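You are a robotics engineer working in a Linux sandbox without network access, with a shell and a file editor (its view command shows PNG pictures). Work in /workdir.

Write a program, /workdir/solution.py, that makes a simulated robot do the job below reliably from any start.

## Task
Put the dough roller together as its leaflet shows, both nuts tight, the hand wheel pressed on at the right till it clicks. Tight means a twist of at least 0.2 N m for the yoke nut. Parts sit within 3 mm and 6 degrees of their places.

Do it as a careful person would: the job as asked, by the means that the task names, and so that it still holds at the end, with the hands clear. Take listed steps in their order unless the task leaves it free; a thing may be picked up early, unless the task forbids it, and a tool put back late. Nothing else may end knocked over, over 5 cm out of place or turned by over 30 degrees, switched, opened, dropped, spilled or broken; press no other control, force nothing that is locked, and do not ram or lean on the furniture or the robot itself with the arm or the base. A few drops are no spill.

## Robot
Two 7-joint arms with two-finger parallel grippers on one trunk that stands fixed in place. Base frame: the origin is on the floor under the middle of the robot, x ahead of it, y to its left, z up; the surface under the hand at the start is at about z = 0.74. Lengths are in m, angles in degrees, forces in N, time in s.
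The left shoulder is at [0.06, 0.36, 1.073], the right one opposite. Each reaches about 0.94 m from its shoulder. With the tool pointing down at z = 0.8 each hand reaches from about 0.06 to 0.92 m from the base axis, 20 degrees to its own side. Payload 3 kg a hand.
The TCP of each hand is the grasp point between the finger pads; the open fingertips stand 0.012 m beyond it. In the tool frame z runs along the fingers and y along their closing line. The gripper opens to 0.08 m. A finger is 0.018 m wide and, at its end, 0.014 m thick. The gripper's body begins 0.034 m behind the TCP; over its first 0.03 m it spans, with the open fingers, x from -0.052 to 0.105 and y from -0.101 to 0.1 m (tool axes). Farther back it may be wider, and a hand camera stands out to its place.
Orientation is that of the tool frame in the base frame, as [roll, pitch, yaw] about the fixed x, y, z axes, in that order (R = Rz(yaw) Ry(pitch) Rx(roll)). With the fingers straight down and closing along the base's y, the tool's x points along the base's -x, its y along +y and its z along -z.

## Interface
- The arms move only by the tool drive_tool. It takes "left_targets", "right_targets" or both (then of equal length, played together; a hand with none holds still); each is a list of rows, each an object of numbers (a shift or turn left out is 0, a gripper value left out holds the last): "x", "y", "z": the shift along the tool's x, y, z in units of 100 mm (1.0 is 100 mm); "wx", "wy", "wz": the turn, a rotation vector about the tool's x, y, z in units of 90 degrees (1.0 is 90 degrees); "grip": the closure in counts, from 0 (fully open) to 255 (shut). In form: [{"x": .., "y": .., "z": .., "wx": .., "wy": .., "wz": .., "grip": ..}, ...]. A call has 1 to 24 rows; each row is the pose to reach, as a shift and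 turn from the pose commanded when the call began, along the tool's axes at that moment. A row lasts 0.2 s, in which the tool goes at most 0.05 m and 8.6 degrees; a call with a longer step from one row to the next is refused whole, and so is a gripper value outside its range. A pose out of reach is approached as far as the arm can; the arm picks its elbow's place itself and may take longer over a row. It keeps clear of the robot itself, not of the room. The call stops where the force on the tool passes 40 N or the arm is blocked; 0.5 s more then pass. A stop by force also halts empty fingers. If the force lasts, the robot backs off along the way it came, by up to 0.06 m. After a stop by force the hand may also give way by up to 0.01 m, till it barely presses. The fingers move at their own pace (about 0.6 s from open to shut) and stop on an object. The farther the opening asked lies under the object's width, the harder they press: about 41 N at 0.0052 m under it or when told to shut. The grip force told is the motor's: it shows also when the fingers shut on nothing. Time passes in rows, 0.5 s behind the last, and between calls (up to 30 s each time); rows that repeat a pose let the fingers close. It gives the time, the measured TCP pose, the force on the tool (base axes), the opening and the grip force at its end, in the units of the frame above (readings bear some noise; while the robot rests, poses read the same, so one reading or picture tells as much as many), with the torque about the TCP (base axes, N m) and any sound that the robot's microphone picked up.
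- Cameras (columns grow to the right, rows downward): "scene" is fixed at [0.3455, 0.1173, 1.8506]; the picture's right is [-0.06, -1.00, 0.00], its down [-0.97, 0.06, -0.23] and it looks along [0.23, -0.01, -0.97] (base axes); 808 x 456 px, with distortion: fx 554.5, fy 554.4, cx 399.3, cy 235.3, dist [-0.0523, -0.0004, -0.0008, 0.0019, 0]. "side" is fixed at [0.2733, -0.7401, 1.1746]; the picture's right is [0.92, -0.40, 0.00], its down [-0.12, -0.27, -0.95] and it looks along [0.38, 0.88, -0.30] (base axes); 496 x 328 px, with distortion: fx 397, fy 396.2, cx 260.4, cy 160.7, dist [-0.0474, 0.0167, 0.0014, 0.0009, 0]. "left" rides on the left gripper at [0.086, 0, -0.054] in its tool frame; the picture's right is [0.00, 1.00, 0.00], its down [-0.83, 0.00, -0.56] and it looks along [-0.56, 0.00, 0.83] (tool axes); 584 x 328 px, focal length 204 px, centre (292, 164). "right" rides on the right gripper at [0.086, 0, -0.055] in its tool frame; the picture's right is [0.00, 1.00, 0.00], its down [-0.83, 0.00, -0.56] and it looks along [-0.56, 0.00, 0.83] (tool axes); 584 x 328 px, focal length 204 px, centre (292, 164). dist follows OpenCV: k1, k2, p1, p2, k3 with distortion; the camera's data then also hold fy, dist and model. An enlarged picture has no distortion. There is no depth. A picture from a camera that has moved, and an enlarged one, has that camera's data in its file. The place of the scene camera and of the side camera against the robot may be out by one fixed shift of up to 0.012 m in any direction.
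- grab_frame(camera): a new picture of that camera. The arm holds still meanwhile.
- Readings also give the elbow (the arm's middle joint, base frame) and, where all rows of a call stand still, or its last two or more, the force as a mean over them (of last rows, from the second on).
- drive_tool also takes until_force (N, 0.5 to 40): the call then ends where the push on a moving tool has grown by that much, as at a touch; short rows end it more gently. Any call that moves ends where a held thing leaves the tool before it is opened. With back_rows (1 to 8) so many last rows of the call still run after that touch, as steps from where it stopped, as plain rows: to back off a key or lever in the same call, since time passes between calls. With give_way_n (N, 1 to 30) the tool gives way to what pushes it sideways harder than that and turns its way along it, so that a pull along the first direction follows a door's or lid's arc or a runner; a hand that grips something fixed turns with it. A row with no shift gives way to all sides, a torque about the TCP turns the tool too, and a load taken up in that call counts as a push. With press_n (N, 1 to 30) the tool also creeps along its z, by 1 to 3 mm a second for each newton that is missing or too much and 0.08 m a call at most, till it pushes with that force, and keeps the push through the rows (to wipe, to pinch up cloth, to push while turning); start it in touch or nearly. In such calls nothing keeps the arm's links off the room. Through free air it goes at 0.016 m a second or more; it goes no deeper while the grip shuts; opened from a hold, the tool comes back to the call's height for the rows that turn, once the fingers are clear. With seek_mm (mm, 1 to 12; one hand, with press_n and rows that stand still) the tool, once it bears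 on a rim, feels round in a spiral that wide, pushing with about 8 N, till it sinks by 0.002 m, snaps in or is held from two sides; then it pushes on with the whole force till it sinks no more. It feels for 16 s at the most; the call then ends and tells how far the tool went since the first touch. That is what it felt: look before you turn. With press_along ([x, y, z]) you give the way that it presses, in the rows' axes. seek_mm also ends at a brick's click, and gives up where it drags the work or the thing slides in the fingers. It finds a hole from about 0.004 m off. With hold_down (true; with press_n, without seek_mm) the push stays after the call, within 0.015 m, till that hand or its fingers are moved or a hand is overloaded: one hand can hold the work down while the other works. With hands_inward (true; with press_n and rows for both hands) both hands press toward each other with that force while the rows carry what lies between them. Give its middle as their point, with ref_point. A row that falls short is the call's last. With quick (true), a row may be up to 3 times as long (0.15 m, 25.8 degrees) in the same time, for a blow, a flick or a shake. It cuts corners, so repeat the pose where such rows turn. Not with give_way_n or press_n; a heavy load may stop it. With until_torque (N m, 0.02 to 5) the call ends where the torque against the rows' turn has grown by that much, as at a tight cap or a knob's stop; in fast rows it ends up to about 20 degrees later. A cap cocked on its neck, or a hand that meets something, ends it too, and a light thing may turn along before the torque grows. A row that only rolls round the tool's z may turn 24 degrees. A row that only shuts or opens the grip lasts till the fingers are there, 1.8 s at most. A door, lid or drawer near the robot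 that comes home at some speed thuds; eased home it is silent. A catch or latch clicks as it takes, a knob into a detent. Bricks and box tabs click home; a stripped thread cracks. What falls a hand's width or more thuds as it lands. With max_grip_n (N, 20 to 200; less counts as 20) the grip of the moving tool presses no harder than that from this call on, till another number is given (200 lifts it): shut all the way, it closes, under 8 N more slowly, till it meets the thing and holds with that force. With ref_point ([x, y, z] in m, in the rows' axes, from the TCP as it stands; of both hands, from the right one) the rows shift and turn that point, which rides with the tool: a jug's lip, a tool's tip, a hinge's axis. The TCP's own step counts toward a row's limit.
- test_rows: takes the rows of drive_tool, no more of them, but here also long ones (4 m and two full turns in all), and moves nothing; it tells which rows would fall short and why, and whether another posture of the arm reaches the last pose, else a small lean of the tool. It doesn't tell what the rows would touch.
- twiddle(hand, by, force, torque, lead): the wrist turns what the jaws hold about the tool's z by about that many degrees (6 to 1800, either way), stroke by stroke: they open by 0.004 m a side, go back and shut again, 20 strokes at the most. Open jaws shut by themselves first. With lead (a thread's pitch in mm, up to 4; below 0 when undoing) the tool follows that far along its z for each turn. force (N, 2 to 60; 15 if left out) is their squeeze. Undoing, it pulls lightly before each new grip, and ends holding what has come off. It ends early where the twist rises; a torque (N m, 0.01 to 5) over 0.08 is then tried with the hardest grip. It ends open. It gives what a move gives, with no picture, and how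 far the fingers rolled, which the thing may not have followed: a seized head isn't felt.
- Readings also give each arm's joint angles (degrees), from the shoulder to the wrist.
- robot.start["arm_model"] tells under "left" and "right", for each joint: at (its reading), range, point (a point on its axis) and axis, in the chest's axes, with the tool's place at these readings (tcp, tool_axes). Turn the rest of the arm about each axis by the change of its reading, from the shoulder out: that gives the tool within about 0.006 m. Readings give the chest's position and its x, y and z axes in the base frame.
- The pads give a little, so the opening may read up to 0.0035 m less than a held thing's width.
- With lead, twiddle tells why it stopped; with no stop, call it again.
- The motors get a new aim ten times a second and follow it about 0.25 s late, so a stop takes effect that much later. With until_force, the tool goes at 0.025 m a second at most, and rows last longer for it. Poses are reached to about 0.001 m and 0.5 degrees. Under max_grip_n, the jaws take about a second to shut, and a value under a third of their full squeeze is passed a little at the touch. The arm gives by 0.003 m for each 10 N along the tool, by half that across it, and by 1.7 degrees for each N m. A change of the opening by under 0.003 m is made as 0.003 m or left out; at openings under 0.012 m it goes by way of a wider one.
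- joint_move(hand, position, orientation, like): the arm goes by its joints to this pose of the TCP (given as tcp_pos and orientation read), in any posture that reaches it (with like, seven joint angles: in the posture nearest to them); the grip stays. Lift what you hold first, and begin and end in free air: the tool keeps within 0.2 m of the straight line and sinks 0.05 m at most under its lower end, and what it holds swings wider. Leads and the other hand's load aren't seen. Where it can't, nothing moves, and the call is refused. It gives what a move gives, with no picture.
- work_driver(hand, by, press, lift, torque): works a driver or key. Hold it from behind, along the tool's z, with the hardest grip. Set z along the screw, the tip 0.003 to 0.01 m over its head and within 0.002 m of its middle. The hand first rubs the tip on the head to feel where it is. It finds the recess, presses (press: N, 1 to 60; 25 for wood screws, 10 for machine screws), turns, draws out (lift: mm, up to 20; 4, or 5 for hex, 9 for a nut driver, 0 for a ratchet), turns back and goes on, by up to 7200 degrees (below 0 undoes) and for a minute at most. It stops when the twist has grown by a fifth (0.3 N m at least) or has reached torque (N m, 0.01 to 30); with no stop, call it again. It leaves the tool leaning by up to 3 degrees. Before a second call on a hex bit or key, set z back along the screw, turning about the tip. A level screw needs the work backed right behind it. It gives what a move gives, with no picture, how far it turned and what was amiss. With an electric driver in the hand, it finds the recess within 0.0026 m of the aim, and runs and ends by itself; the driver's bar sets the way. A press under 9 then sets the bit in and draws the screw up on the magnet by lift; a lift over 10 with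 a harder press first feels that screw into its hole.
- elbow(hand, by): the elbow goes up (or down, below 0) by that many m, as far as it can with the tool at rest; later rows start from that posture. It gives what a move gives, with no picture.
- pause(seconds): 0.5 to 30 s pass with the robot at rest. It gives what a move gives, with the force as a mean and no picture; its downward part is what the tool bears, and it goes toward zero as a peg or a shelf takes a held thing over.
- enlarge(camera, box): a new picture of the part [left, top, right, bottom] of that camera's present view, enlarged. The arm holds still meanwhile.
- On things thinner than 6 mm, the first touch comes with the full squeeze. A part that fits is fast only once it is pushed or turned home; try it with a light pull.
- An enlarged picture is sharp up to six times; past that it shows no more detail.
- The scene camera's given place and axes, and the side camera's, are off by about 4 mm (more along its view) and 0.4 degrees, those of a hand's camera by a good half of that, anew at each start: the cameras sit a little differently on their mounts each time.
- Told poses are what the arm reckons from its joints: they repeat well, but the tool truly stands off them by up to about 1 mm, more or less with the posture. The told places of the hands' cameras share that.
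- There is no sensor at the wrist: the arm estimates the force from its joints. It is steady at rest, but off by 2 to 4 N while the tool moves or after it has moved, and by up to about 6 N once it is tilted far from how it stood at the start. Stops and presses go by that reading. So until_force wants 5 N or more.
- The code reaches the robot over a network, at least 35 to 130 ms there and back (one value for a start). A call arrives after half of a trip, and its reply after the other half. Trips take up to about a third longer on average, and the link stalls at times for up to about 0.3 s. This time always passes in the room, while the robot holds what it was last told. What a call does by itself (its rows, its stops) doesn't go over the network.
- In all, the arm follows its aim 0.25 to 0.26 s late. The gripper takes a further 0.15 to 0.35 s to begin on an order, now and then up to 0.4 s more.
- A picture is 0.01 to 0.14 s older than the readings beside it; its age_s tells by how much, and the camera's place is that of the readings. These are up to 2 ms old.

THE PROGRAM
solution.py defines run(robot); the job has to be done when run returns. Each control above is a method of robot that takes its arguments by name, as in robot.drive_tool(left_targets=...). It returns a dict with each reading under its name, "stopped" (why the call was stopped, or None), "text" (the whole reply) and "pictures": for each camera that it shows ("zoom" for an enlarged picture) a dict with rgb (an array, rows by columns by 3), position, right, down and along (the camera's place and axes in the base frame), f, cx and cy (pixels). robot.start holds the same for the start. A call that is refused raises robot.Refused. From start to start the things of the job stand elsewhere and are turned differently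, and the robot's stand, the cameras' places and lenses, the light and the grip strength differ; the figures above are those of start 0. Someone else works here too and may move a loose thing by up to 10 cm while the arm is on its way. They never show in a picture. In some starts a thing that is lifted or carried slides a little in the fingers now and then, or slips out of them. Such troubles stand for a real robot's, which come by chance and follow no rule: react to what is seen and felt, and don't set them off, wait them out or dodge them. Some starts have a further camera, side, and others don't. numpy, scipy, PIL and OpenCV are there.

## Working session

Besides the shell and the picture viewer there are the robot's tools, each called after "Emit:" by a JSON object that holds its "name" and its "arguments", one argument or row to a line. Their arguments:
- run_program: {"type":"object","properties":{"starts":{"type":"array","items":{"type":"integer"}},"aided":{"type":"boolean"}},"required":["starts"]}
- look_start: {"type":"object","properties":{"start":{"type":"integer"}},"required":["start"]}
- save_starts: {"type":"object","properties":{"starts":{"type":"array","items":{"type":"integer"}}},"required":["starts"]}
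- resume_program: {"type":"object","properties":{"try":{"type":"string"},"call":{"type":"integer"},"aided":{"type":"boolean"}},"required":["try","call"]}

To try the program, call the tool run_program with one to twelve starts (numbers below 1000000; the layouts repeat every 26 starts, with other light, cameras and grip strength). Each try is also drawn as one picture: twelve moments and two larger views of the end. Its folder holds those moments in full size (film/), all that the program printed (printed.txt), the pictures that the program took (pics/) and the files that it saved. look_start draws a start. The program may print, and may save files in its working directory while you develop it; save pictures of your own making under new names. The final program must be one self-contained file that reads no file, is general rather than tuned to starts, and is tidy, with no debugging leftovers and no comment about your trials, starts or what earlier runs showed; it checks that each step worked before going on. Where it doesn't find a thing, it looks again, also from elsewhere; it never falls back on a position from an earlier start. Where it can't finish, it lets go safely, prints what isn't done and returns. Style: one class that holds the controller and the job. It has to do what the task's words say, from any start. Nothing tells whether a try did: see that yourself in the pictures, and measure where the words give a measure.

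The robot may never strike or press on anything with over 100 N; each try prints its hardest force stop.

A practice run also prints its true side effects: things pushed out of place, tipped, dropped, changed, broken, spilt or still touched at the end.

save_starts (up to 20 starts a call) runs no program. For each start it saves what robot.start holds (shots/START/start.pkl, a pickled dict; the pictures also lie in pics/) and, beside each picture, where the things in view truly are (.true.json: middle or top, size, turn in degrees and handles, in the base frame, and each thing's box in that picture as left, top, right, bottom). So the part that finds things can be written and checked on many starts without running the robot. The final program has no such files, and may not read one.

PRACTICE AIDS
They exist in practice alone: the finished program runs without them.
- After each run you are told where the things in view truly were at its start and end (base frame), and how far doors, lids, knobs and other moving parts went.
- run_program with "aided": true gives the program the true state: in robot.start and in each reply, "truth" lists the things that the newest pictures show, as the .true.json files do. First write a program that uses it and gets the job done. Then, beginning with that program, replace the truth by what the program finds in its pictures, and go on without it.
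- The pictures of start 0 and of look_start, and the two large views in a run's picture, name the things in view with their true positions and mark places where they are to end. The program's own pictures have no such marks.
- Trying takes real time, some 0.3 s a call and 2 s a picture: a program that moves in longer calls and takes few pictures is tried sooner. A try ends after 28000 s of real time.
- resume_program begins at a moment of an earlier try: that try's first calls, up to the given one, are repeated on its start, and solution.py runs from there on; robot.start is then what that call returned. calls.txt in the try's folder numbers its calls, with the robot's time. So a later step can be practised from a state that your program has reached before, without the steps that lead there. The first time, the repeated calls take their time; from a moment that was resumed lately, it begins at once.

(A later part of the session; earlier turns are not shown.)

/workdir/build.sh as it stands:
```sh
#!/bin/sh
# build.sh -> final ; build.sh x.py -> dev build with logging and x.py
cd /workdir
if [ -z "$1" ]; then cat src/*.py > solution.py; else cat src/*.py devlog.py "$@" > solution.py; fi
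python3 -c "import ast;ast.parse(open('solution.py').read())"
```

```bash
cd /workdir && export OMP_NUM_THREADS=1 && ./build.sh && diff tmp/solution_042.py solution.py; (timeout 500 python3 t2.py 0 1 2 3 > tmp/a.txt 2>&1; cat tmp/a.txt; head -4 tmp/base_t2_a.txt)
```

```text
228a229,234
> def handle_shape():
>     """Rings just inside the wheel's handle, with the hub and the rim that may hide them."""
>     rings = [arc((x, 35, 0), 0, 4.3 if 13 < x < 28 else 3.1, spacing=3) for x in range(12, 31, 3)]
>     return shape(rings, rods=[rod for rod in wheel_shape().rods if rod[0][0] < 0], outlined=0)
> 
> 
417,418c423,424
< def yellow_count(picture, points):
<     """How many of the points are yellower than almost all of the picture."""
---
> def yellow_match(picture, points):
>     """How many of the points are yellower than almost all of the picture, weighted by their share."""
421c427
<     return (there > np.percentile(all_over, 95) + 0.04).sum()
---
>     return (there > np.percentile(all_over, 95) + 0.04).sum() ** 2 / (len(there) + 1)
431c437
<     rows = [np.zeros((0, 5))]
---
>     rows, paint_seen = [np.zeros((0, 5))], 0
432a439,441
>         if what.yellow:
>             painted = edge_pixels(picture, what.yellow, where, [*others, *picture.fingers])[0]
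>             paint_seen += yellow_match(picture, painted)
445d453
<     paint_seen = sum(yellow_count(picture, apply(where, what.yellow)) for picture in pictures if len(what.yellow))
447c455
<                   evidence=weights @ (marks - 0.3) + 2 * paint_seen)
---
>                   evidence=weights @ (marks - 0.3) + 0.6 * paint_seen)
636c644
<     """From above in any direction, for shifting a part that cannot be taken by its faces."""
---
>     """From above in any direction, for shifting a small part that cannot be taken by its faces."""
642c650
<         if width < 64:
---
>         if width < 64 and what.shape.radius < 40:
680c688
<          entry=0.0, way=Z, stop=0, spin=None, fall=0, yellow=np.empty((0, 3))):
---
>          entry=0.0, way=Z, stop=0, spin=None, fall=0, yellow=None):
688c696
<     yellow: points where it is painted so.
---
>     yellow: a shape whose edges lie where it is painted so.
733c741
<              entry=STUB_END - STUB_START, way=X, stop=10, yellow=line((12, 35, 0), (30, 35, 0))[:, :3])
---
>              entry=STUB_END - STUB_START, way=X, stop=10, yellow=handle_shape())
1462,1463c1470,1472
<         return (any(touches(body, apply(inv(where), [place]), 3) for body, where in bodies)
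<                 or any(what is seen.kind and norm(place - spot) < 5 for what, spot in self.mirages))
---
>         taken = any(norm(place - where[:3, 3]) < 15 or touches(body, apply(inv(where), [place]), 3)
>                     for body, where in bodies)
>         return taken or any(what is seen.kind and norm(place - spot) < 5 for what, spot in self.mirages)
1697c1706,1707
<         unmoved = np.less(gap(seen.where, item.where), (4, 4)).all() and seen.share > 0.2 and seen.evidence > 30
---
>         shows = seen.share > 0.2 and seen.evidence > min(30, 0.6 * what.shape.radius)
>         unmoved = shows and np.less(gap(seen.where, item.where), (4, 4)).all()
1734c1744
<             if -2.5 - move.grasps.play < self.width(arm) - move.width < 1.5:
---
>             if max(move.width - move.grasps.play - 2.5, 4) < self.width(arm) < move.width + 1.5:
0 15s bea:l4 rough(bea l 32 m90) relay(bea r 10 m90) bea:l5 dri:l1 spa:r0 spa:l1 pre:l0 yok:l0 yok:r1 nut:r0 nut:l0 chu:l0 chu:l1 han:r1
1 44s bea:r4 bea:l4 drag(dri l 5 m0) drag(dri l 4 m0) relay(dri l 12 m0) dri:l0 spa:l0 spa:l3 pre:l3 yok:r1 yok:l1 nut:l0 nut:l0 chu:l0 chu:l1 han:r1
2 13s bea:l4 bea:l4 dri:l0 spa:l0 spa:r8 pre:l0 yok:r0 yok:r1 nut:l0 nut:l0 chu:l0 chu:l1 han:r1
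3 22s bea:l4 rough(bea r 6 m0) bea:r4 drag(dri r 2 m0) dri:r3 spa:r0 relay(spa l 1 m0) spa:r0 pre:r5 yok:r1 yok:r2 nut:l0 nut:r2 chu:r1 chu:l1 han:r1
0 19s bea:l4 rough(bea l 32 m90) relay(bea r 10 m90) bea:l5 dri:l1 spa:r0 spa:l1 pre:l0 yok:l0 yok:r1 nut:r0 nut:l0 chu:l0 chu:l1 han:r1
1 54s bea:r4 bea:l4 drag(dri l 5 m0) drag(dri l 4 m0) relay(dri l 12 m0) dri:l0 spa:l0 spa:l3 pre:l3 yok:r1 yok:l1 nut:l0 nut:l0 chu:l0 chu:l1 han:r1
2 14s bea:l4 bea:l4 dri:l0 spa:l0 spa:r8 pre:l0 yok:r0 yok:r1 nut:l0 nut:l0 chu:l0 chu:l1 han:r1
3 26s bea:l4 rough(bea r 6 m0) bea:r4 drag(dri r 2 m0) dri:r3 spa:r0 relay(spa l 1 m0) spa:r0 pre:r5 yok:r1 yok:r2 nut:l0 nut:r2 chu:r1 chu:l1 han:r1
```

Emit:
{"name": "run_program", "arguments": {
  "starts": [25,45,52,53,55,57,59,61,63,41,49,50]
}}

```text
start 25: the program ran to its end; ended at 1119 s after 720 calls; force stops 0; side effects: none; picture: runs/044_start25/film.png
truly, at the start (base frame, m): roller frame middle [0.393, 0.397, 0.818], turned -12.0 degrees; drive roller middle [0.565, 0.636, 0.772], turned 0.0 degrees; pressure roller middle [0.495, 0.645, 0.772], turned 0.0 degrees; bronze bearing middle [0.446, 0.714, 0.763], turned -79.0 degrees; blue spacer middle [0.546, 0.38, 0.77], turned -70.0 degrees; roller yoke middle [0.567, 0.448, 0.758], turned 41.0 degrees; dough chute middle [0.313, 0.632, 0.759], turned -113.0 degrees; bronze bearing middle [0.364, 0.738, 0.763], turned -120.0 degrees; blue spacer middle [0.372, 0.272, 0.77], turned -173.0 degrees; roller yoke middle [0.515, 0.223, 0.758], turned -180.0 degrees; dough chute middle [0.338, 0.179, 0.759], turned 85.0 degrees; yoke nut middle [0.464, 0.157, 0.759], turned -56.0 degrees; yoke nut middle [0.395, 0.088, 0.759], turned -93.0 degrees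; hand wheel middle [0.546, 0.024, 0.792], turned 180.0 degrees; dough roller board middle [0.445, 0.37, 0.755], turned -90.0 degrees
truly, at the end (base frame, m): roller frame middle [0.394, 0.398, 0.818], turned -13.0 degrees; drive roller middle [0.402, 0.397, 0.818], turned 78.0 degrees; pressure roller middle [0.395, 0.399, 0.855], turned -103.0 degrees; bronze bearing middle [0.468, 0.382, 0.808], turned 168.0 degrees; blue spacer middle [0.467, 0.382, 0.837], turned -12.0 degrees; roller yoke middle [0.321, 0.414, 0.869], turned -13.0 degrees; dough chute middle [0.384, 0.351, 0.837], turned 167.0 degrees; bronze bearing middle [0.321, 0.414, 0.808], turned 168.0 degrees; blue spacer middle [0.321, 0.415, 0.837], turned -13.0 degrees; roller yoke middle [0.468, 0.382, 0.869], turned 167.0 degrees; dough chute middle [0.404, 0.445, 0.837], turned 167.0 degrees; yoke nut middle [0.472, 0.401, 0.882], turned -22.0 degrees; yoke nut middle [0.325, 0.433, 0.882], turned 1.0 degrees; hand wheel middle [0.502, 0.375, 0.818], turned 78.0 degrees; dough roller board middle [0.445, 0.37, 0.755], turned -90.0 degrees
The dough roller is put together.

start 45: the program ran to its end; ended at 964 s after 578 calls; force stops 0; side effects: none; picture: runs/044_start45/film.png
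truly, at the start (base frame, m): roller frame middle [0.474, 0.375, 0.818], turned 159.0 degrees; drive roller middle [0.564, 0.593, 0.772], turned 0.0 degrees; pressure roller middle [0.494, 0.602, 0.772], turned 0.0 degrees; bronze bearing middle [0.38, 0.661, 0.763], turned 147.0 degrees; blue spacer middle [0.287, 0.363, 0.77], turned 80.0 degrees; roller yoke middle [0.328, 0.207, 0.758], turned 15.0 degrees; dough chute middle [0.303, 0.653, 0.759], turned -93.0 degrees; bronze bearing middle [0.294, 0.417, 0.763], turned 33.0 degrees; blue spacer middle [0.304, 0.304, 0.77], turned 134.0 degrees; roller yoke middle [0.564, 0.053, 0.758], turned -66.0 degrees; dough chute middle [0.378, -0.015, 0.759], turned 173.0 degrees; yoke nut middle [0.313, 0.124, 0.759], turned 131.0 degrees; yoke nut middle [0.409, 0.089, 0.759], turned 177.0 degrees; hand wheel middle [0.542, -0.02, 0.792], turned 180.0 degrees; dough roller leaflet middle [0.738, 0.208, 0.873], turned -86.0 degrees; dough roller board middle [0.443, 0.327, 0.755], turned -90.0 degrees
truly, at the end (base frame, m): roller frame middle [0.475, 0.375, 0.818], turned 159.0 degrees; drive roller middle [0.467, 0.377, 0.818], turned -111.0 degrees; pressure roller middle [0.475, 0.374, 0.855], turned 69.0 degrees; bronze bearing middle [0.405, 0.402, 0.808], turned 159.0 degrees; blue spacer middle [0.405, 0.402, 0.837], turned 160.0 degrees; roller yoke middle [0.545, 0.347, 0.869], turned -21.0 degrees; dough chute middle [0.458, 0.33, 0.837], turned 159.0 degrees; bronze bearing middle [0.545, 0.347, 0.808], turned -21.0 degrees; blue spacer middle [0.545, 0.347, 0.837], turned 159.0 degrees; roller yoke middle [0.405, 0.402, 0.869], turned 159.0 degrees; dough chute middle [0.492, 0.419, 0.837], turned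 -22.0 degrees; yoke nut middle [0.398, 0.384, 0.882], turned 95.0 degrees; yoke nut middle [0.538, 0.33, 0.882], turned 141.0 degrees; hand wheel middle [0.372, 0.414, 0.818], turned -111.0 degrees
The dough roller is put together.

start 52: the program ran to its end; ended at 1091 s after 689 calls; force stops 0; side effects: none; picture: runs/044_start52/film.png
truly, at the start (base frame, m): roller frame middle [0.687, 0.064, 0.818], turned 141.0 degrees; drive roller middle [0.765, 0.336, 0.772], turned 0.0 degrees; pressure roller middle [0.695, 0.345, 0.772], turned 0.0 degrees; bronze bearing middle [0.844, 0.387, 0.752], turned -153.0 degrees; blue spacer middle [0.503, 0.071, 0.77], turned 132.0 degrees; roller yoke middle [0.768, -0.199, 0.758], turned -80.0 degrees; dough chute middle [0.533, 0.428, 0.759], turned 118.0 degrees; bronze bearing middle [0.669, 0.213, 0.763], turned -171.0 degrees; blue spacer middle [0.527, 0.15, 0.77], turned -107.0 degrees; roller yoke middle [0.514, -0.054, 0.758], turned 123.0 degrees; dough chute middle [0.537, -0.184, 0.759], turned -40.0 degrees; yoke nut middle [0.658, -0.085, 0.759], turned -29.0 degrees; yoke nut middle [0.636, -0.209, 0.759], turned -163.0 degrees; hand wheel middle [0.746, -0.276, 0.792], turned 180.0 degrees; green pea dish middle [0.952, -0.203, 1.389], turned -90.0 degrees; roast peanut dish middle [0.952, -0.109, 1.389], turned -90.0 degrees
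truly, at the end (base frame, m): roller frame middle [0.686, 0.063, 0.818], turned 141.0 degrees; drive roller middle [0.68, 0.068, 0.819], turned -129.0 degrees; pressure roller middle [0.686, 0.063, 0.855], turned 51.0 degrees; bronze bearing middle [0.745, 0.016, 0.808], turned -39.0 degrees; blue spacer middle [0.745, 0.016, 0.837], turned -39.0 degrees; roller yoke middle [0.745, 0.016, 0.869], turned -39.0 degrees; dough chute middle [0.657, 0.026, 0.837], turned -39.0 degrees; bronze bearing middle [0.628, 0.11, 0.808], turned 141.0 degrees; blue spacer middle [0.627, 0.11, 0.837], turned -39.0 degrees; roller yoke middle [0.628, 0.11, 0.869], turned 141.0 degrees; dough chute middle [0.716, 0.101, 0.837], turned -39.0 degrees; yoke nut middle [0.616, 0.095, 0.882], turned -170.0 degrees; yoke nut middle [0.733, 0.001, 0.882], turned 160.0 degrees; hand wheel middle [0.6, 0.131, 0.819], turned -128.0 degrees
The dough roller is put together.

start 53: the program ran to its end; ended at 1066 s after 648 calls; force stops 0; side effects: none; picture: runs/044_start53/film.png
truly, at the start (base frame, m): roller frame middle [0.668, -0.004, 0.818], turned -135.0 degrees; drive roller middle [0.92, 0.121, 0.772], turned -45.0 degrees; pressure roller middle [0.877, 0.177, 0.772], turned -45.0 degrees; bronze bearing middle [0.622, 0.132, 0.763], turned -134.0 degrees; blue spacer middle [0.859, 0.255, 0.77], turned 19.0 degrees; roller yoke middle [0.482, -0.221, 0.758], turned 38.0 degrees; dough chute middle [0.779, 0.295, 0.759], turned -124.0 degrees; bronze bearing middle [0.656, 0.191, 0.763], turned 172.0 degrees; blue spacer middle [0.486, 0.033, 0.77], turned -163.0 degrees; roller yoke middle [0.622, -0.134, 0.758], turned -138.0 degrees; dough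 chute middle [0.367, -0.091, 0.759], turned -139.0 degrees; yoke nut middle [0.523, -0.115, 0.759], turned -129.0 degrees; yoke nut middle [0.463, -0.152, 0.759], turned -135.0 degrees; hand wheel middle [0.473, -0.299, 0.792], turned 135.0 degrees; new year tray board middle [0.924, -0.292, 1.366], turned -135.0 degrees; dough roller leaflet middle [0.823, -0.247, 0.873], turned -132.0 degrees
truly, at the end (base frame, m): roller frame middle [0.662, -0.004, 0.818], turned -138.0 degrees; drive roller middle [0.657, -0.01, 0.819], turned 132.0 degrees; pressure roller middle [0.662, -0.005, 0.855], turned 132.0 degrees; bronze bearing middle [0.607, -0.055, 0.808], turned -138.0 degrees; blue spacer middle [0.606, -0.055, 0.837], turned 43.0 degrees; roller yoke middle [0.606, -0.055, 0.869], turned 42.0 degrees; dough chute middle [0.63, 0.032, 0.837], turned -138.0 degrees; bronze bearing middle [0.718, 0.046, 0.808], turned -138.0 degrees; blue spacer middle [0.718, 0.046, 0.837], turned -138.0 degrees; roller yoke middle [0.718, 0.046, 0.869], turned -138.0 degrees; dough chute middle [0.694, -0.041, 0.837], turned -138.0 degrees; yoke nut middle [0.619, -0.069, 0.882], turned -101.0 degrees; yoke nut middle [0.731, 0.032, 0.882], turned 12.0 degrees; hand wheel middle [0.581, -0.079, 0.819], turned 132.0 degrees
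The dough roller is put together.

start 55: the program ran to its end; ended at 1176 s after 739 calls; force stops 0; side effects: none; picture: runs/044_start55/film.png
truly, at the start (base frame, m): roller frame middle [0.657, -0.204, 0.818], turned 136.0 degrees; drive roller middle [0.885, -0.056, 0.772], turned -45.0 degrees; pressure roller middle [0.841, 0.0, 0.772], turned -45.0 degrees; bronze bearing middle [0.745, -0.128, 0.763], turned 3.0 degrees; blue spacer middle [0.571, -0.089, 0.77], turned 108.0 degrees; roller yoke middle [0.299, -0.323, 0.758], turned 116.0 degrees; dough chute middle [0.74, 0.104, 0.759], turned -141.0 degrees; bronze bearing middle [0.696, -0.004, 0.763], turned 135.0 degrees; blue spacer middle [0.601, 0.054, 0.77], turned 32.0 degrees; roller yoke middle [0.475, -0.368, 0.758], turned 81.0 degrees; dough chute middle [0.445, -0.138, 0.759], turned 37.0 degrees; yoke nut middle [0.491, -0.185, 0.759], turned 30.0 degrees; yoke nut middle [0.393, -0.321, 0.759], turned 113.0 degrees; hand wheel middle [0.438, -0.475, 0.792], turned 135.0 degrees; dough roller board middle [0.612, -0.159, 0.755], turned -135.0 degrees
truly, at the end (base frame, m): roller frame middle [0.656, -0.203, 0.818], turned 135.0 degrees; drive roller middle [0.651, -0.198, 0.819], turned 45.0 degrees; pressure roller middle [0.656, -0.204, 0.855], turned -135.0 degrees; bronze bearing middle [0.604, -0.15, 0.808], turned 135.0 degrees; blue spacer middle [0.603, -0.15, 0.837], turned 135.0 degrees; roller yoke middle [0.604, -0.15, 0.869], turned 135.0 degrees; dough chute middle [0.622, -0.236, 0.837], turned 135.0 degrees; bronze bearing middle [0.71, -0.257, 0.808], turned 135.0 degrees; blue spacer middle [0.709, -0.257, 0.837], turned -45.0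 degrees; roller yoke middle [0.709, -0.256, 0.869], turned 135.0 degrees; dough chute middle [0.691, -0.169, 0.837], turned 135.0 degrees; yoke nut middle [0.59, -0.163, 0.882], turned -1.0 degrees; yoke nut middle [0.695, -0.27, 0.882], turned 93.0 degrees; hand wheel middle [0.578, -0.126, 0.819], turned -135.0 degrees
The dough roller is put together.

start 57: the program ran to its end; ended at 1010 s after 1024 calls; force stops 0; side effects: none; picture: runs/044_start57/film.png
truly, at the start (base frame, m): roller frame middle [0.475, 0.42, 0.818], turned -90.0 degrees; drive roller middle [0.565, 0.686, 0.772], turned 0.0 degrees; pressure roller middle [0.495, 0.695, 0.772], turned 0.0 degrees; bronze bearing middle [0.587, 0.535, 0.763], turned 109.0 degrees; blue spacer middle [0.282, 0.516, 0.77], turned -55.0 degrees; roller yoke middle [0.336, 0.452, 0.758], turned 164.0 degrees; dough chute middle [0.343, 0.661, 0.759], turned 99.0 degrees; bronze bearing middle [0.439, 0.69, 0.763], turned -88.0 degrees; blue spacer middle [0.351, 0.333, 0.77], turned 152.0 degrees; roller yoke middle [0.378, 0.05, 0.758], turned -142.0 degrees; dough chute middle [0.327, 0.171, 0.759], turned -102.0 degrees; yoke nut middle [0.44, 0.281, 0.759], turned -11.0 degrees; yoke nut middle [0.458, 0.188, 0.759], turned 59.0 degrees; hand wheel middle [0.546, 0.074, 0.792], turned 180.0 degrees; dough roller board middle [0.445, 0.42, 0.755], turned -90.0 degrees; dough roller leaflet middle [0.723, 0.432, 0.873], turned -90.0 degrees
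truly, at the end (base frame, m): roller frame middle [0.467, 0.415, 0.818], turned -96.0 degrees; drive roller middle [0.466, 0.406, 0.818], turned -6.0 degrees; pressure roller middle [0.466, 0.416, 0.855], turned -7.0 degrees; bronze bearing middle [0.459, 0.34, 0.808], turned 84.0 degrees; blue spacer middle [0.475, 0.489, 0.837], turned -97.0 degrees; roller yoke middle [0.476, 0.489, 0.869], turned 83.0 degrees; dough chute middle [0.343, 0.661, 0.759], turned 99.0 degrees; bronze bearing middle [0.475, 0.49, 0.808], turned -96.0 degrees; blue spacer middle [0.458, 0.341, 0.837], turned -97.0 degrees; roller yoke middle [0.458, 0.34, 0.869], turned 83.0 degrees; dough chute middle [0.327, 0.171, 0.759], turned -102.0 degrees; yoke nut middle [0.47, 0.352, 0.881], turned 137.0 degrees; yoke nut middle [0.494, 0.487, 0.882], turned -11.0 degrees; hand wheel middle [0.546, 0.073, 0.792], turned 180.0 degrees; dough roller board middle [0.445, 0.42, 0.755], turned -90.0 degrees
Stopped: a nut could not be fitted. Not fitted: 1 x nut, 2 x chute, 1 x hand wheel.

start 59: the program ran to its end; ended at 1288 s after 803 calls; force stops 0; side effects: none; picture: runs/044_start59/film.png
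truly, at the start (base frame, m): roller frame middle [0.616, -0.103, 0.818], turned 39.0 degrees; drive roller middle [0.885, 0.086, 0.772], turned -45.0 degrees; pressure roller middle [0.841, 0.141, 0.772], turned -44.0 degrees; bronze bearing middle [0.622, 0.145, 0.763], turned 125.0 degrees; blue spacer middle [0.52, 0.02, 0.77], turned -34.0 degrees; roller yoke middle [0.394, -0.112, 0.758], turned -154.0 degrees; dough chute middle [0.693, 0.226, 0.759], turned -135.0 degrees; bronze bearing middle [0.858, 0.288, 0.759], turned -88.0 degrees; blue spacer middle [0.419, -0.004, 0.77], turned -138.0 degrees; roller yoke middle [0.524, -0.299, 0.758], turned -55.0 degrees; dough chute middle [0.337, -0.228, 0.759], turned 10.0 degrees; yoke nut middle [0.444, -0.079, 0.759], turned -144.0 degrees; yoke nut middle [0.47, -0.195, 0.759], turned 75.0 degrees; hand wheel middle [0.438, -0.334, 0.792], turned 135.0 degrees; dough roller board middle [0.612, -0.018, 0.755], turned -135.0 degrees; new year tray board middle [0.889, -0.327, 1.366], turned -135.0 degrees
truly, at the end (base frame, m): roller frame middle [0.624, -0.1, 0.818], turned 35.0 degrees; drive roller middle [0.63, -0.096, 0.818], turned -55.0 degrees; pressure roller middle [0.623, -0.101, 0.855], turned 125.0 degrees; bronze bearing middle [0.685, -0.057, 0.808], turned 35.0 degrees; blue spacer middle [0.685, -0.057, 0.837], turned 35.0 degrees; roller yoke middle [0.563, -0.144, 0.869], turned -145.0 degrees; dough chute middle [0.597, -0.061, 0.837], turned -145.0 degrees; bronze bearing middle [0.562, -0.144, 0.808], turned 35.0 degrees; blue spacer middle [0.562, -0.143, 0.837], turned -145.0 degrees; roller yoke middle [0.686, -0.058, 0.869], turned -146.0 degrees; dough chute middle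 [0.651, -0.14, 0.837], turned -145.0 degrees; yoke nut middle [0.551, -0.127, 0.882], turned -120.0 degrees; yoke nut middle [0.674, -0.042, 0.882], turned 91.0 degrees; hand wheel middle [0.713, -0.037, 0.818], turned -55.0 degrees
The dough roller is put together.

start 61: the program ran to its end; ended at 1210 s after 750 calls; force stops 0; side effects: none; picture: runs/044_start61/film.png
truly, at the start (base frame, m): roller frame middle [0.668, -0.004, 0.818], turned -135.0 degrees; drive roller middle [0.92, 0.121, 0.772], turned -45.0 degrees; pressure roller middle [0.877, 0.177, 0.772], turned -45.0 degrees; bronze bearing middle [0.851, 0.384, 0.752], turned -43.0 degrees; blue spacer middle [0.595, 0.187, 0.77], turned 128.0 degrees; roller yoke middle [0.428, -0.23, 0.758], turned 145.0 degrees; dough chute middle [0.764, 0.316, 0.759], turned -121.0 degrees; bronze bearing middle [0.726, 0.203, 0.763], turned 134.0 degrees; blue spacer middle [0.747, 0.097, 0.77], turned 60.0 degrees; roller yoke middle [0.482, 0.052, 0.758], turned 114.0 degrees; dough chute middle [0.349, -0.178, 0.759], turned -174.0 degrees; yoke nut middle [0.541, -0.062, 0.759], turned -69.0 degrees; yoke nut middle [0.453, -0.131, 0.759], turned -7.0 degrees; hand wheel middle [0.473, -0.299, 0.792], turned 135.0 degrees; new year tray board middle [0.924, -0.292, 1.366], turned -135.0 degrees; dough roller leaflet middle [0.904, -0.159, 0.873], turned -140.0 degrees
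truly, at the end (base frame, m): roller frame middle [0.668, -0.003, 0.818], turned -135.0 degrees; drive roller middle [0.663, -0.009, 0.818], turned 136.0 degrees; pressure roller middle [0.668, -0.003, 0.855], turned -45.0 degrees; bronze bearing middle [0.616, -0.056, 0.808], turned -135.0 degrees; blue spacer middle [0.721, 0.051, 0.837], turned -135.0 degrees; roller yoke middle [0.721, 0.05, 0.869], turned -135.0 degrees; dough chute middle [0.702, -0.037, 0.837], turned -135.0 degrees; bronze bearing middle [0.721, 0.051, 0.808], turned -135.0 degrees; blue spacer middle [0.616, -0.056, 0.837], turned 45.0 degrees; roller yoke middle [0.615, -0.057, 0.869], turned 45.0 degrees; dough chute middle [0.634, 0.03, 0.837], turned -135.0 degrees; yoke nut middle [0.734, 0.037, 0.882], turned 163.0 degrees; yoke nut middle [0.629, -0.07, 0.882], turned -92.0 degrees; hand wheel middle [0.592, -0.082, 0.818], turned 136.0 degrees
The dough roller is put together.

start 63: the program ran to its end; ended at 1095 s after 663 calls; force stops 0; side effects: none; picture: runs/044_start63/film.png
truly, at the start (base frame, m): roller frame middle [0.675, 0.07, 0.818], turned -90.0 degrees; drive roller middle [0.765, 0.336, 0.772], turned 0.0 degrees; pressure roller middle [0.695, 0.345, 0.772], turned 0.0 degrees; bronze bearing middle [0.826, 0.396, 0.759], turned 120.0 degrees; blue spacer middle [0.546, 0.228, 0.77], turned 95.0 degrees; roller yoke middle [0.511, -0.005, 0.758], turned -123.0 degrees; dough chute middle [0.509, 0.131, 0.759], turned -130.0 degrees; bronze bearing middle [0.618, 0.479, 0.752], turned 103.0 degrees; blue spacer middle [0.479, 0.265, 0.77], turned 150.0 degrees; roller yoke middle [0.679, -0.21, 0.758], turned 172.0 degrees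; dough chute middle [0.561, -0.287, 0.759], turned -40.0 degrees; yoke nut middle [0.606, -0.099, 0.759], turned 131.0 degrees; yoke nut middle [0.585, -0.2, 0.759], turned 93.0 degrees; hand wheel middle [0.746, -0.276, 0.792], turned 180.0 degrees; dough roller board middle [0.645, 0.07, 0.755], turned -90.0 degrees
truly, at the end (base frame, m): roller frame middle [0.676, 0.068, 0.818], turned -89.0 degrees; drive roller middle [0.676, 0.061, 0.819], turned 1.0 degrees; pressure roller middle [0.676, 0.069, 0.855], turned 1.0 degrees; bronze bearing middle [0.677, -0.007, 0.808], turned 91.0 degrees; blue spacer middle [0.675, 0.144, 0.837], turned 91.0 degrees; roller yoke middle [0.675, 0.143, 0.869], turned -89.0 degrees; dough chute middle [0.628, 0.067, 0.837], turned 91.0 degrees; bronze bearing middle [0.675, 0.144, 0.808], turned 91.0 degrees; blue spacer middle [0.677, -0.007, 0.837], turned -89.0 degrees; roller yoke middle [0.677, -0.007, 0.869], turned -90.0 degrees; dough chute middle [0.724, 0.068, 0.837], turned -89.0 degrees; yoke nut middle [0.694, 0.143, 0.882], turned 29.0 degrees; yoke nut middle [0.696, -0.007, 0.882], turned -128.0 degrees; hand wheel middle [0.678, -0.042, 0.818], turned 1.0 degrees
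The dough roller is put together.

start 41: the program ran to its end; ended at 1087 s after 1010 calls; force stops 0; side effects: none; picture: runs/044_start41/film.png
truly, at the start (base frame, m): roller frame middle [0.6, -0.004, 0.818], turned -38.0 degrees; drive roller middle [0.885, 0.085, 0.772], turned -45.0 degrees; pressure roller middle [0.842, 0.141, 0.772], turned -45.0 degrees; bronze bearing middle [0.749, 0.119, 0.763], turned -139.0 degrees; blue spacer middle [0.594, 0.191, 0.77], turned -163.0 degrees; roller yoke middle [0.431, -0.014, 0.758], turned -117.0 degrees; dough chute middle [0.745, 0.262, 0.759], turned 28.0 degrees; bronze bearing middle [0.658, 0.119, 0.763], turned -163.0 degrees; blue spacer middle [0.525, 0.122, 0.77], turned 140.0 degrees; roller yoke middle [0.387, -0.086, 0.758], turned -103.0 degrees; dough chute middle [0.327, -0.13, 0.759], turned 138.0 degrees; yoke nut middle [0.523, -0.11, 0.759], turned 66.0 degrees; yoke nut middle [0.428, -0.187, 0.759], turned -135.0 degrees; hand wheel middle [0.438, -0.334, 0.792], turned 135.0 degrees; roast peanut dish middle [0.702, -0.362, 1.389], turned -135.0 degrees; dough roller board middle [0.612, -0.018, 0.755], turned -135.0 degrees
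truly, at the end (base frame, m): roller frame middle [0.618, -0.011, 0.818], turned -34.0 degrees; drive roller middle [0.625, -0.016, 0.818], turned 56.0 degrees; pressure roller middle [0.618, -0.01, 0.855], turned 56.0 degrees; bronze bearing middle [0.556, 0.031, 0.808], turned 147.0 degrees; blue spacer middle [0.556, 0.031, 0.837], turned 146.0 degrees; roller yoke middle [0.681, -0.053, 0.869], turned -34.0 degrees; dough chute middle [0.745, 0.262, 0.759], turned 28.0 degrees; bronze bearing middle [0.68, -0.052, 0.808], turned -34.0 degrees; blue spacer middle [0.681, -0.052, 0.837], turned 146.0 degrees; roller yoke middle [0.556, 0.031, 0.869], turned -34.0 degrees; dough chute middle [0.327, -0.13, 0.759], turned 138.0 degrees; yoke nut middle [0.567, 0.047, 0.882], turned 21.0 degrees; yoke nut middle [0.691, -0.036, 0.887], turned -52.0 degrees; hand wheel middle [0.438, -0.334, 0.792], turned 135.0 degrees; roast peanut dish middle [0.702, -0.362, 1.389], turned -135.0 degrees
Stopped: a nut could not be fitted. Not fitted: 1 x nut, 2 x chute, 1 x hand wheel.

start 49: the program ran to its end; ended at 1197 s after 769 calls; force stops 0; side effects: none; picture: runs/044_start49/film.png
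truly, at the start (base frame, m): roller frame middle [0.668, -0.004, 0.818], turned -135.0 degrees; drive roller middle [0.92, 0.121, 0.772], turned -45.0 degrees; pressure roller middle [0.877, 0.177, 0.772], turned -45.0 degrees; bronze bearing middle [0.86, 0.249, 0.763], turned -17.0 degrees; blue spacer middle [0.529, 0.127, 0.77], turned -104.0 degrees; roller yoke middle [0.585, 0.071, 0.758], turned 112.0 degrees; dough chute middle [0.702, 0.224, 0.759], turned -75.0 degrees; bronze bearing middle [0.816, 0.321, 0.763], turned 105.0 degrees; blue spacer middle [0.641, 0.165, 0.77], turned -126.0 degrees; roller yoke middle [0.353, -0.161, 0.758], turned -155.0 degrees; dough chute middle [0.54, -0.215, 0.759], turned -77.0 degrees; yoke nut middle [0.512, 0.008, 0.759], turned 10.0 degrees; yoke nut middle [0.438, -0.155, 0.759], turned 128.0 degrees; hand wheel middle [0.473, -0.299, 0.792], turned 135.0 degrees; dough roller board middle [0.647, 0.018, 0.755], turned -135.0 degrees
truly, at the end (base frame, m): roller frame middle [0.659, 0.005, 0.818], turned -131.0 degrees; drive roller middle [0.654, -0.001, 0.818], turned 139.0 degrees; pressure roller middle [0.658, 0.004, 0.855], turned -41.0 degrees; bronze bearing middle [0.61, -0.052, 0.808], turned -131.0 degrees; blue spacer middle [0.61, -0.052, 0.837], turned 49.0 degrees; roller yoke middle [0.707, 0.061, 0.869], turned 50.0 degrees; dough chute middle [0.623, 0.036, 0.837], turned 49.0 degrees; bronze bearing middle [0.708, 0.062, 0.808], turned 49.0 degrees; blue spacer middle [0.708, 0.062, 0.837], turned -131.0 degrees; roller yoke middle [0.61, -0.051, 0.869], turned -131.0 degrees; dough chute middle [0.695, -0.027, 0.837], turned 49.0 degrees; yoke nut middle [0.722, 0.049, 0.882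], turned -132.0 degrees; yoke nut middle [0.624, -0.065, 0.882], turned -78.0 degrees; hand wheel middle [0.587, -0.079, 0.818], turned 139.0 degrees
The dough roller is put together.

start 50: the program ran to its end; ended at 1104 s after 669 calls; force stops 0; side effects: none; picture: runs/044_start50/film.png
truly, at the start (base frame, m): roller frame middle [0.633, -0.084, 0.818], turned 42.0 degrees; drive roller middle [0.875, 0.08, 0.772], turned -45.0 degrees; pressure roller middle [0.832, 0.136, 0.772], turned -45.0 degrees; bronze bearing middle [0.844, 0.293, 0.758], turned 129.0 degrees; blue spacer middle [0.779, 0.28, 0.77], turned -136.0 degrees; roller yoke middle [0.296, -0.177, 0.758], turned 120.0 degrees; dough chute middle [0.706, 0.115, 0.759], turned -146.0 degrees; bronze bearing middle [0.595, 0.115, 0.763], turned 47.0 degrees; blue spacer middle [0.555, -0.004, 0.77], turned -76.0 degrees; roller yoke middle [0.323, -0.241, 0.758], turned -179.0 degrees; dough chute middle [0.455, 0.018, 0.759], turned -124.0 degrees; yoke nut middle [0.427, -0.12, 0.759], turned -164.0 degrees; yoke nut middle [0.408, -0.215, 0.759], turned -78.0 degrees; hand wheel middle [0.425, -0.337, 0.792], turned 134.0 degrees; roast peanut dish middle [0.702, -0.362, 1.389], turned -135.0 degrees; green pea dish middle [0.635, -0.428, 1.389], turned -135.0 degrees
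truly, at the end (base frame, m): roller frame middle [0.632, -0.084, 0.818], turned 42.0 degrees; drive roller middle [0.638, -0.078, 0.818], turned -48.0 degrees; pressure roller middle [0.632, -0.084, 0.855], turned 132.0 degrees; bronze bearing middle [0.688, -0.033, 0.808], turned -138.0 degrees; blue spacer middle [0.576, -0.134, 0.837], turned -138.0 degrees; roller yoke middle [0.576, -0.134, 0.869], turned 42.0 degrees; dough chute middle [0.601, -0.048, 0.837], turned -138.0 degrees; bronze bearing middle [0.576, -0.134, 0.808], turned 42.0 degrees; blue spacer middle [0.688, -0.033, 0.837], turned -138.0 degrees; roller yoke middle [0.687, -0.034, 0.869], turned -138.0 degrees; dough chute middle [0.665, -0.119, 0.837], turned -139.0 degrees; yoke nut middle [0.564, -0.12, 0.882], turned -59.0 degrees; yoke nut middle [0.675, -0.019, 0.882], turned 47.0 degrees; hand wheel middle [0.713, -0.009, 0.818], turned -48.0 degrees; green pea dish middle [0.635, -0.428, 1.389], turned -135.0 degrees; roast peanut dish middle [0.702, -0.362, 1.389], turned -135.0 degrees
The dough roller is put together.
```

```bash
cd /workdir && cp solution.py tmp/solution_044.py && ls runs/044_start57 runs/044_start57/film && ls runs/044_start57/pics | wc -l && head -5 runs/044_start57/calls.txt && cat src/f4_work.py
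```

```text
runs/044_start57:
calls.txt
film
film.png
pics
printed.txt
solution.py

runs/044_start57/film:
00_0s.png
01_41s.png
02_83s.png
03_120s.png
04_169s.png
05_235s.png
06_363s.png
07_504s.png
08_627s.png
09_735s.png
10_905s.png
11_1010s.png
1092
1 0.1 s enlarge
2 0.5 s enlarge
3 3.2 s drive_tool
4 5.4 s drive_tool
5 7.2 s joint_move
    # -- handling

    def locate(self, camera, item):
        """Measure a part that is thought to lie in front of a camera; False if it is not there."""
        what, others = item.kind, self.sight_blocks(item)
        picture = self.picture(camera, item.where[:3, 3], what.shape.radius + 25)
        slack = (3, 0.7, 4, 4) if what is WHEEL else FLAT if lies_flat(what, item.where) else LOOSE
        if afar(picture, item.where):
            slack = PLANAR
        turned = [pose(item.where[:3, 3], (turn(Z, angle) @ item.where)[:3, :3]) for angle in (0, -8, 8)]
        matches = scan(picture, what.shape, turned, 12, max(0.9, what.shape.radius / 60))
        seen = refit([picture], what, [item.where, *distinct(matches, 3, 2.5)], slack, others)
        shows = seen.share > 0.2 and seen.evidence > min(30, 0.6 * what.shape.radius)
        unmoved = shows and np.less(gap(seen.where, item.where), (4, 4)).all()
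        if unmoved and slack is PLANAR:
            return True
        seen = clearly_better(best_twin([picture], seen, slack, others),
                              recognise(picture, what, item.where, self.level_at, others))
        if not (unmoved or convincing(picture, seen)):
            return False
        item.where = seen.where
        return True

    def forget(self, item):
        self.parts = [other for other in self.parts if other is not item]

    def review(self):
        """Look at everything again after something did not go as planned."""
        self.find_frame()
        for item in self.loose():
            if not self.locate(self.scene, item):
                self.forget(item)
        self.find_parts()
        self.mirages = []

    def inspect(self, what):
        """Look from close by at the loose parts of a kind for which no move was found."""
        self.setbacks = []
        for item in [item for item in self.loose() if item.kind is what]:
            for arm in islice(self.viewpoints(item.where[:3, 3], 250), 1):
                if not self.locate(arm, item):
                    self.forget(item)

    def take(self, move):
        """Grasp a part from above and lift it; False if the fingers did not find it as they should."""
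        arm, item = move.arm, move.item
        tool = item.where @ move.grasp
        self.drive(arm, [backed_off(tool, HOVER - 20)])
        if self.feel(arm, tool, 5) < 3 and not self.flipped(arm):
            self.grip(arm, 0)
            if max(move.width - move.grasps.play - 2.5, 4) < self.width(arm) < move.width + 1.5:
                miss = (inv(tool) @ self.tool(arm))[:3, 3]
                arm.holds, arm.grasp, arm.width = item, move.grasp @ pose(miss * (1, 0, 1)), self.width(arm)
                if not move.grasps.lifts or self.feel(arm, shift(z=30) @ self.tool(arm), 5, 16) < 10:
                    return self.holding(arm)
                self.feel(arm, tool)
                arm.holds = None
            self.grip(arm, move.opening)
        self.drive(arm, [backed_off(self.tool(arm), HOVER)], 20)
        return False

    def holding(self, arm):
        """Whether the part is still between the fingers; one that slipped out is forgotten."""
        if arm.holds and self.width(arm) < 0.4 * arm.width:
            self.forget(arm.holds)
            arm.holds = None
        return bool(arm.holds)

    def let_go(self, arm, opened=False):
        """Open the fingers a little, unless they are open, and raise the hand."""
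        if not opened:
            self.grip(arm, self.width(arm) + RELEASE + 1)
        arm.holds = None
        self.drive(arm, [backed_off(self.tool(arm), HOVER)], 20)

    def set_down(self, move):
        """Lay the held part on the board, or drag it there."""
        arm, item = move.arm, move.item
        if not move.grasps.lifts:
            self.feel(arm, move.goal @ arm.grasp, 4, 20)
        elif not (self.travel(arm, shift(z=45) @ move.goal @ arm.grasp) and self.holding(arm)):
            return False
        else:
            self.sight_held(arm)
            if self.feel(arm, shift(z=-2) @ move.goal @ arm.grasp, 3, 7) > 12:
                return False
        if not self.holding(arm):
            return False
        item.where = settled(item.kind, self.held_pose(arm), self.board[2, 3])
        self.let_go(arm)
        return self.locate(arm, item)

    def sight_held(self, arm):
        """Measure the held part, which may have slid or swivelled between the pads; give the picture if it shows."""
        what, tool, others = arm.holds.kind, self.tool(arm), self.bodies()
        held, axes = self.held_pose(arm), tool[:3, [2, 0, 1]]
        picture = self.picture(arm, held[:3, 3] - Z * 8, what.shape.radius + 18)
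        slid = [tool @ shift(x, 0, z) @ turn(Y, angle) @ inv(arm.grasp)
                for x, z, angle in product((0, -5, 5), (0, 5, 10, -5), (0, -9, 9))]
        wobble = 2 if what is WHEEL else 0.4
        seen = clearly_better(refit([picture], what, [held], (0.7, 0.5, wobble, 1.5), others, axes=axes),
                              refit([picture], what, slid, (2, 0.5, 2 * wobble, 4), others, axes=axes))
        if seen.share > 0.2:
            arm.grasp = inv(seen.where) @ tool
            return picture
        return None

    def sight(self, arm):
        """Measure the held part and the frame in the same pictures; False if either does not show."""
        close = self.sight_held(arm) if self.holding(arm) else None
        if close is None:
            return False
        held = arm.holds.kind.shape, self.held_pose(arm)
        return self.follow_frame([close, self.picture(arm)], [*self.bodies()[1:], held])

    def follow_frame(self, pictures, others):
        """Fit the frame, which may have been nudged, in a hand camera's pictures; False if it is gone."""
        seen = refit(pictures, FRAME, [self.frame], (1.5, 0.7, 0.1, 0.3), others)
        nudged = refit(pictures, FRAME, [self.frame], (5, 0.7, 0.1, 2.5), others, (10, 5, 3, 1.5, 0.8))
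        if nudged.evidence > 50:
            seen = clearly_better(seen, nudged)
        if seen.share > 0.2 and seen.evidence > 10:
            self.frame = seen.where
        return seen.share > 0.2 or seen.evidence > -15

    def on_way(self, move, distance, offset=(0, 0, 0)):
        """The part's pose this far short of its seat."""
        return self.frame @ pose(move.item.kind.way * distance + offset) @ move.seat

    def insert(self, move):
        """Line the held part up with its guides and slide it in as far as it goes lightly."""
        arm, what = move.arm, move.item.kind
        clear = excess(STUD_Z + 8, height_range(what.shape, move.seat)[0])
        above = shift(z=clear) @ self.on_way(move, 28 if what is WHEEL else 0)
        if not (self.travel(arm, above @ arm.grasp) and self.sight(arm)):
            return False
        depth, jams = move.lift or -1.0, 0
        for offset in OFFSETS @ (Y, np.cross(what.way, Y)):
            if self.feel(arm, self.on_way(move, what.entry + 6) @ arm.grasp, 5) > 3 or not self.sight(arm):
                break
            self.drive(arm, [self.on_way(move, what.entry + 3, offset) @ arm.grasp])
            left = self.feel(arm, self.on_way(move, max(depth, what.entry - 7), offset) @ arm.grasp, 2)
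            if left < 3 and depth < what.entry - 7:
                self.feel(arm, self.on_way(move, depth, offset) @ arm.grasp, 3)
            short = gap(self.frame @ move.seat, self.held_pose(arm))[0]
            entered = short < max(depth + 3, what.stop) and self.holding(arm)
            if entered and (what is not NUT or self.start_thread(move)):
                return True
            self.drive(arm, [pose(self.frame[:3, :3] @ what.way * (what.entry + 6 - short)) @ self.tool(arm)], 10)
            jams += short < what.entry - 14
            if jams > 2:
                break
        return False

    def centre_nut(self, arm, height):
        """Aim the held nut upright at this height over the spot where the stud has put it."""
        attitude = turn(Z, heading((arm.aim @ inv(arm.grasp))[:2, 0]))
        self.drive(arm, [shift(*self.held_pose(arm)[:2, 3], height) @ attitude @ arm.grasp], settle=False)

    def spin(self, arm, angle, **options):
        """Turn the hand clockwise about the axis of its nut; give the angle that it made."""
        nut = arm.aim @ inv(arm.grasp)
        self.drive(arm, [nut @ turn(Z, -angle * k / 8) @ arm.grasp for k in range(1, 9)], settle=False, **options)
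        return angle / 2 - wrap(heading((inv(nut) @ arm.aim @ inv(arm.grasp))[:2, 0]) + angle / 2)

    def stroke_for(self, move):
        """The angle at which the longest free stroke round a nut begins, and its length."""
        arm, ground, angles = move.arm, self.ground(move.item), np.arange(-330, 331, 6)
        nut = pose(self.on_way(move, 0)[:3, 3], self.held_pose(arm)[:3, :3])
        tools = np.array([nut @ turn(Z, -angle) @ arm.grasp for angle in angles])
        rubs = [headroom(ground, apply(tool, PALM_SKIN))[1] < 1 for tool in tools]
        blocked = angles[np.isinf(strain(arm, tools, ground)) | rubs]
        first, last = blocked[blocked < 0].max(initial=-330), blocked[blocked > 0].min(initial=330)
        length = np.clip(last - first - 18, 40, STROKE)
        return (first + last - length) / 2, length

    def start_thread(self, move):
        """Turn a nut back and then forward on its stud, and try with a light pull whether the thread took."""
        arm, (back, stroke) = move.arm, self.stroke_for(move)
        self.centre_nut(arm, min(self.held_pose(arm)[2, 3], self.on_way(move, THREAD_START)[2, 3]) - 1.5)
        turned = self.spin(arm, back) + self.spin(arm, stroke, until_torque=0.4)
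        height = self.held_pose(arm)[2, 3]
        self.centre_nut(arm, height + 3.5)
        if self.held_pose(arm)[2, 3] < height + 1.2:
            return True
        self.spin(arm, -turned)
        return False

    def screw(self, move):
        """Spin a nut down stroke by stroke till the twist holds up; the fingers end open.

        Friction in the wrist can end a stroke too, so an early stop has to come again and again.
        """
        arm, (back, stroke) = move.arm, self.stroke_for(move)
        top, bottom, lead, stops = self.held_pose(arm)[2, 3], self.on_way(move, 0)[2, 3], 0, 0
        for _ in range(int(360 * (THREAD_START / PITCH + 2) / stroke) + 6):
            self.centre_nut(arm, max(top - lead, bottom))
            self.grip(arm, 40)
            overdue = lead > THREAD_START + 0.3
            if stops >= (2 if overdue else 5):
                return True
            self.spin(arm, back)
            self.grip(arm, 0)
            if abs(self.width(arm) - arm.width) > 2:
                break
            back = -self.spin(arm, stroke, until_torque=SNUG if overdue else TIGHT)
            lead -= back * PITCH / 360
            stops = stops + 1 if "torque" in (self.reading["stopped"] or "") else 0
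        self.grip(arm, 40)
        return False

    def press(self, arm, most):
        """Push along the stub, a little harder each time, till the wheel clicks or so many N are reached."""
        way, rest = -self.frame[:3, 0], self.force(arm)
        for _ in range(24):
            if "snap" in self.sounds or (rest - self.force(arm)) @ way > most:
                break
            self.drive(arm, [pose(way * 1.3) @ arm.aim], settle=False)
        return "snap" in self.sounds

    def push_hub(self, item):
        """Press a wheel that hangs on the stub straight home with the shut fingertips."""
        ground, points = self.ground(), hand_points(0)
        out = excess(apply(inv(self.frame @ WHEEL.seats[0]), item.where[:3, 3])[0], 0)
        tools = self.frame @ WHEEL.seats[0] @ shift(out + RIM_X) @ hub_pushes()
        costs = [crowding(ground, apply(tool, points[points[:, 2] < -8]))[0] for tool in tools]
        costs = np.array([strain(arm, tools, ground) + costs for arm in self.arms])
        for side, index in np.transpose(np.unravel_index(costs.argsort(None)[:6], costs.shape)):
            arm, start = self.arms[side], pose(self.frame[:3, 0] * 7) @ tools[index]
            if np.isfinite(costs[side, index]) and self.travel(arm, backed_off(start, HOVER), 0):
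                if self.feel(arm, start, 5) < 3:
                    self.drive(arm, [pose(self.frame[:3, 0]) @ tools[index]], 3)
                    self.press(arm, 34)
                self.drive(arm, [start, backed_off(start, HOVER)], 15)
                break
        return "snap" in self.sounds

    def screw_again(self, move):
        """Take hold of a nut that is on its stud but not yet tight, and go on with it."""
        arm, tool = move.arm, move.item.where @ move.grasp
        there = self.travel(arm, backed_off(tool, HOVER), move.opening) and self.feel(arm, tool, 5) < 3
        tight = there and self.screw(move)
        self.drive(arm, [backed_off(self.tool(arm), HOVER)], 20)
        return tight

    def check_seat(self, move):
        """How far from its seat a part that was let go is, in the frame's axes; None if it does not show."""
        item, what = move.item, move.item.kind
        for arm in chain([move.arm], islice(self.viewpoints(self.on_way(move, 0)[:3, 3], 220), 3)):
            picture = self.picture(arm, self.on_way(move, what.entry / 3)[:3, 3], what.shape.radius + 40)
            self.follow_frame([picture], [*self.bodies(item)[1:], (what.shape, self.on_way(move, 0))])
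            guesses = [self.on_way(move, distance) for distance in np.arange(0, what.entry + 8, 3)]
            seen = refit([picture], what, guesses, (1, 1, 1.5, 1.5), self.bodies(item))
            if what is WHEEL:
                seen = best_twin([picture], seen, (1, 1, 1.5, 1.5), self.bodies(item))
            item.where = seen.where
            miss = apply(inv(self.frame), seen.where[:3, 3]) - move.seat[:3, 3]
            if seen.share > 0.2 and norm(miss) < SEATED or seen.share > 0.3 and what.stop:
                return miss
        return miss if seen.share > 0.3 else None

    def fasten(self, move):
        """Finish with a part that is in its guides, let go of it, and check that it sits."""
        arm, item, what = move.arm, move.item, move.item.kind
        fast = True
        if what is NUT:
            fast = self.screw(move)
        elif what is WHEEL:
            fast = self.press(arm, 20)
        self.let_go(arm, opened=what is NUT)
        for _ in range(4):
            miss = self.check_seat(move)
            if miss is None:
                self.forget(item)
            elif fast and norm(miss) < SEATED + (what is WHEEL):
                item.seat = move.seat
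            elif what.stop and norm(np.cross(miss, what.way)) < 3.5:
                fast = self.push_hub(item) if what is WHEEL else self.screw_again(move)
                continue
            return item.seat is not None
        raise RuntimeError(f"the {what.name} does not go fast")

    def deliver(self, move):
        """Bring the held part to its goal; where that fails, look round and try another."""
        arm = move.arm
        for attempt in range(5):
            if move.seat is None and self.set_down(move):
                return True
            if move.seat is not None and self.insert(move):
                return self.fasten(move)
            if not self.holding(arm):
                return False
            self.review()
            move = self.plan_held(move, attempt)
        raise RuntimeError(f"the {arm.holds.kind.name} could not be put anywhere")

    def carry_out(self, move):
        """Look at a part from close by and make the move, unless it needs planning anew."""
        arm, item = move.arm, move.item
        planned = item.where @ move.grasp
        if not self.travel(arm, backed_off(planned, HOVER), move.opening):
            self.setbacks.append((arm, planned))
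            return False
        if not self.locate(arm, item):
            self.forget(item)
            self.mirages.append((item.kind, item.where[:3, 3]))
            self.setbacks.append((arm, planned))
            return False
        tool = item.where @ move.grasp
        way = hand_way(tool, move.width, move.opening - move.width)
        if np.greater(gap(planned, tool), (10, 12)).any() or headroom(self.ground(item), way)[0] < 0:
            return True
        if not self.take(move):
            self.setbacks.append((arm, tool))
            return False
        return self.deliver(move)

    # -- the leaflet's steps

    def to_do(self, what):
        """How many parts of a kind have still to be fitted."""
        return len(what.seats) - sum(item.kind is what and item.seat is not None for item in self.parts)

    def mount(self, what):
        """Put all parts of one kind on the frame."""
        dead_ends, self.sounds = 0, ""
        for _ in range(12 * len(what.seats)):
            move = self.plan([item for item in self.loose() if item.kind is what])
            dead_ends = 0 if move else dead_ends + 1
            if dead_ends > 3:
                break
            if not (move and self.carry_out(move)):
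                self.review()
            if dead_ends > 1:
                self.inspect(what)
            if not self.to_do(what):
                return
        raise RuntimeError(f"a {what.name} could not be fitted")

    def withdraw(self):
        """Lay what is still held back where it came from, and take the hands away."""
        for arm in self.arms:
            if self.holding(arm):
                self.go(arm, shift(z=45) @ arm.holds.where @ arm.grasp)
                self.feel(arm, shift(z=-2) @ arm.holds.where @ arm.grasp)
                self.let_go(arm)
        for arm in sorted(self.arms, key=lambda arm: -gap(self.tool(arm), arm.home)[0]):
            self.go(arm, arm.home)

    def run(self):
        """Find everything, fit the parts in the leaflet's order, and end with the hands clear."""
        try:
            for arm in self.arms:
                self.calibrate(arm)
            self.find_board()
            self.find_leaflet()
            self.find_frame()
            self.align_scene()
            self.find_parts()
            for what in STEPS:
                self.mount(what)
        except (RuntimeError, self.robot.Refused) as trouble:
            undone = ", ".join(f"{self.to_do(what)} x {what.name}" for what in filter(self.to_do, STEPS))
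            print(f"Stopped: {trouble}. Not fitted: {undone}.")
        else:
            print("The dough roller is put together.")
        self.withdraw()


def run(robot):
    DoughRollerJob(robot).run()
```

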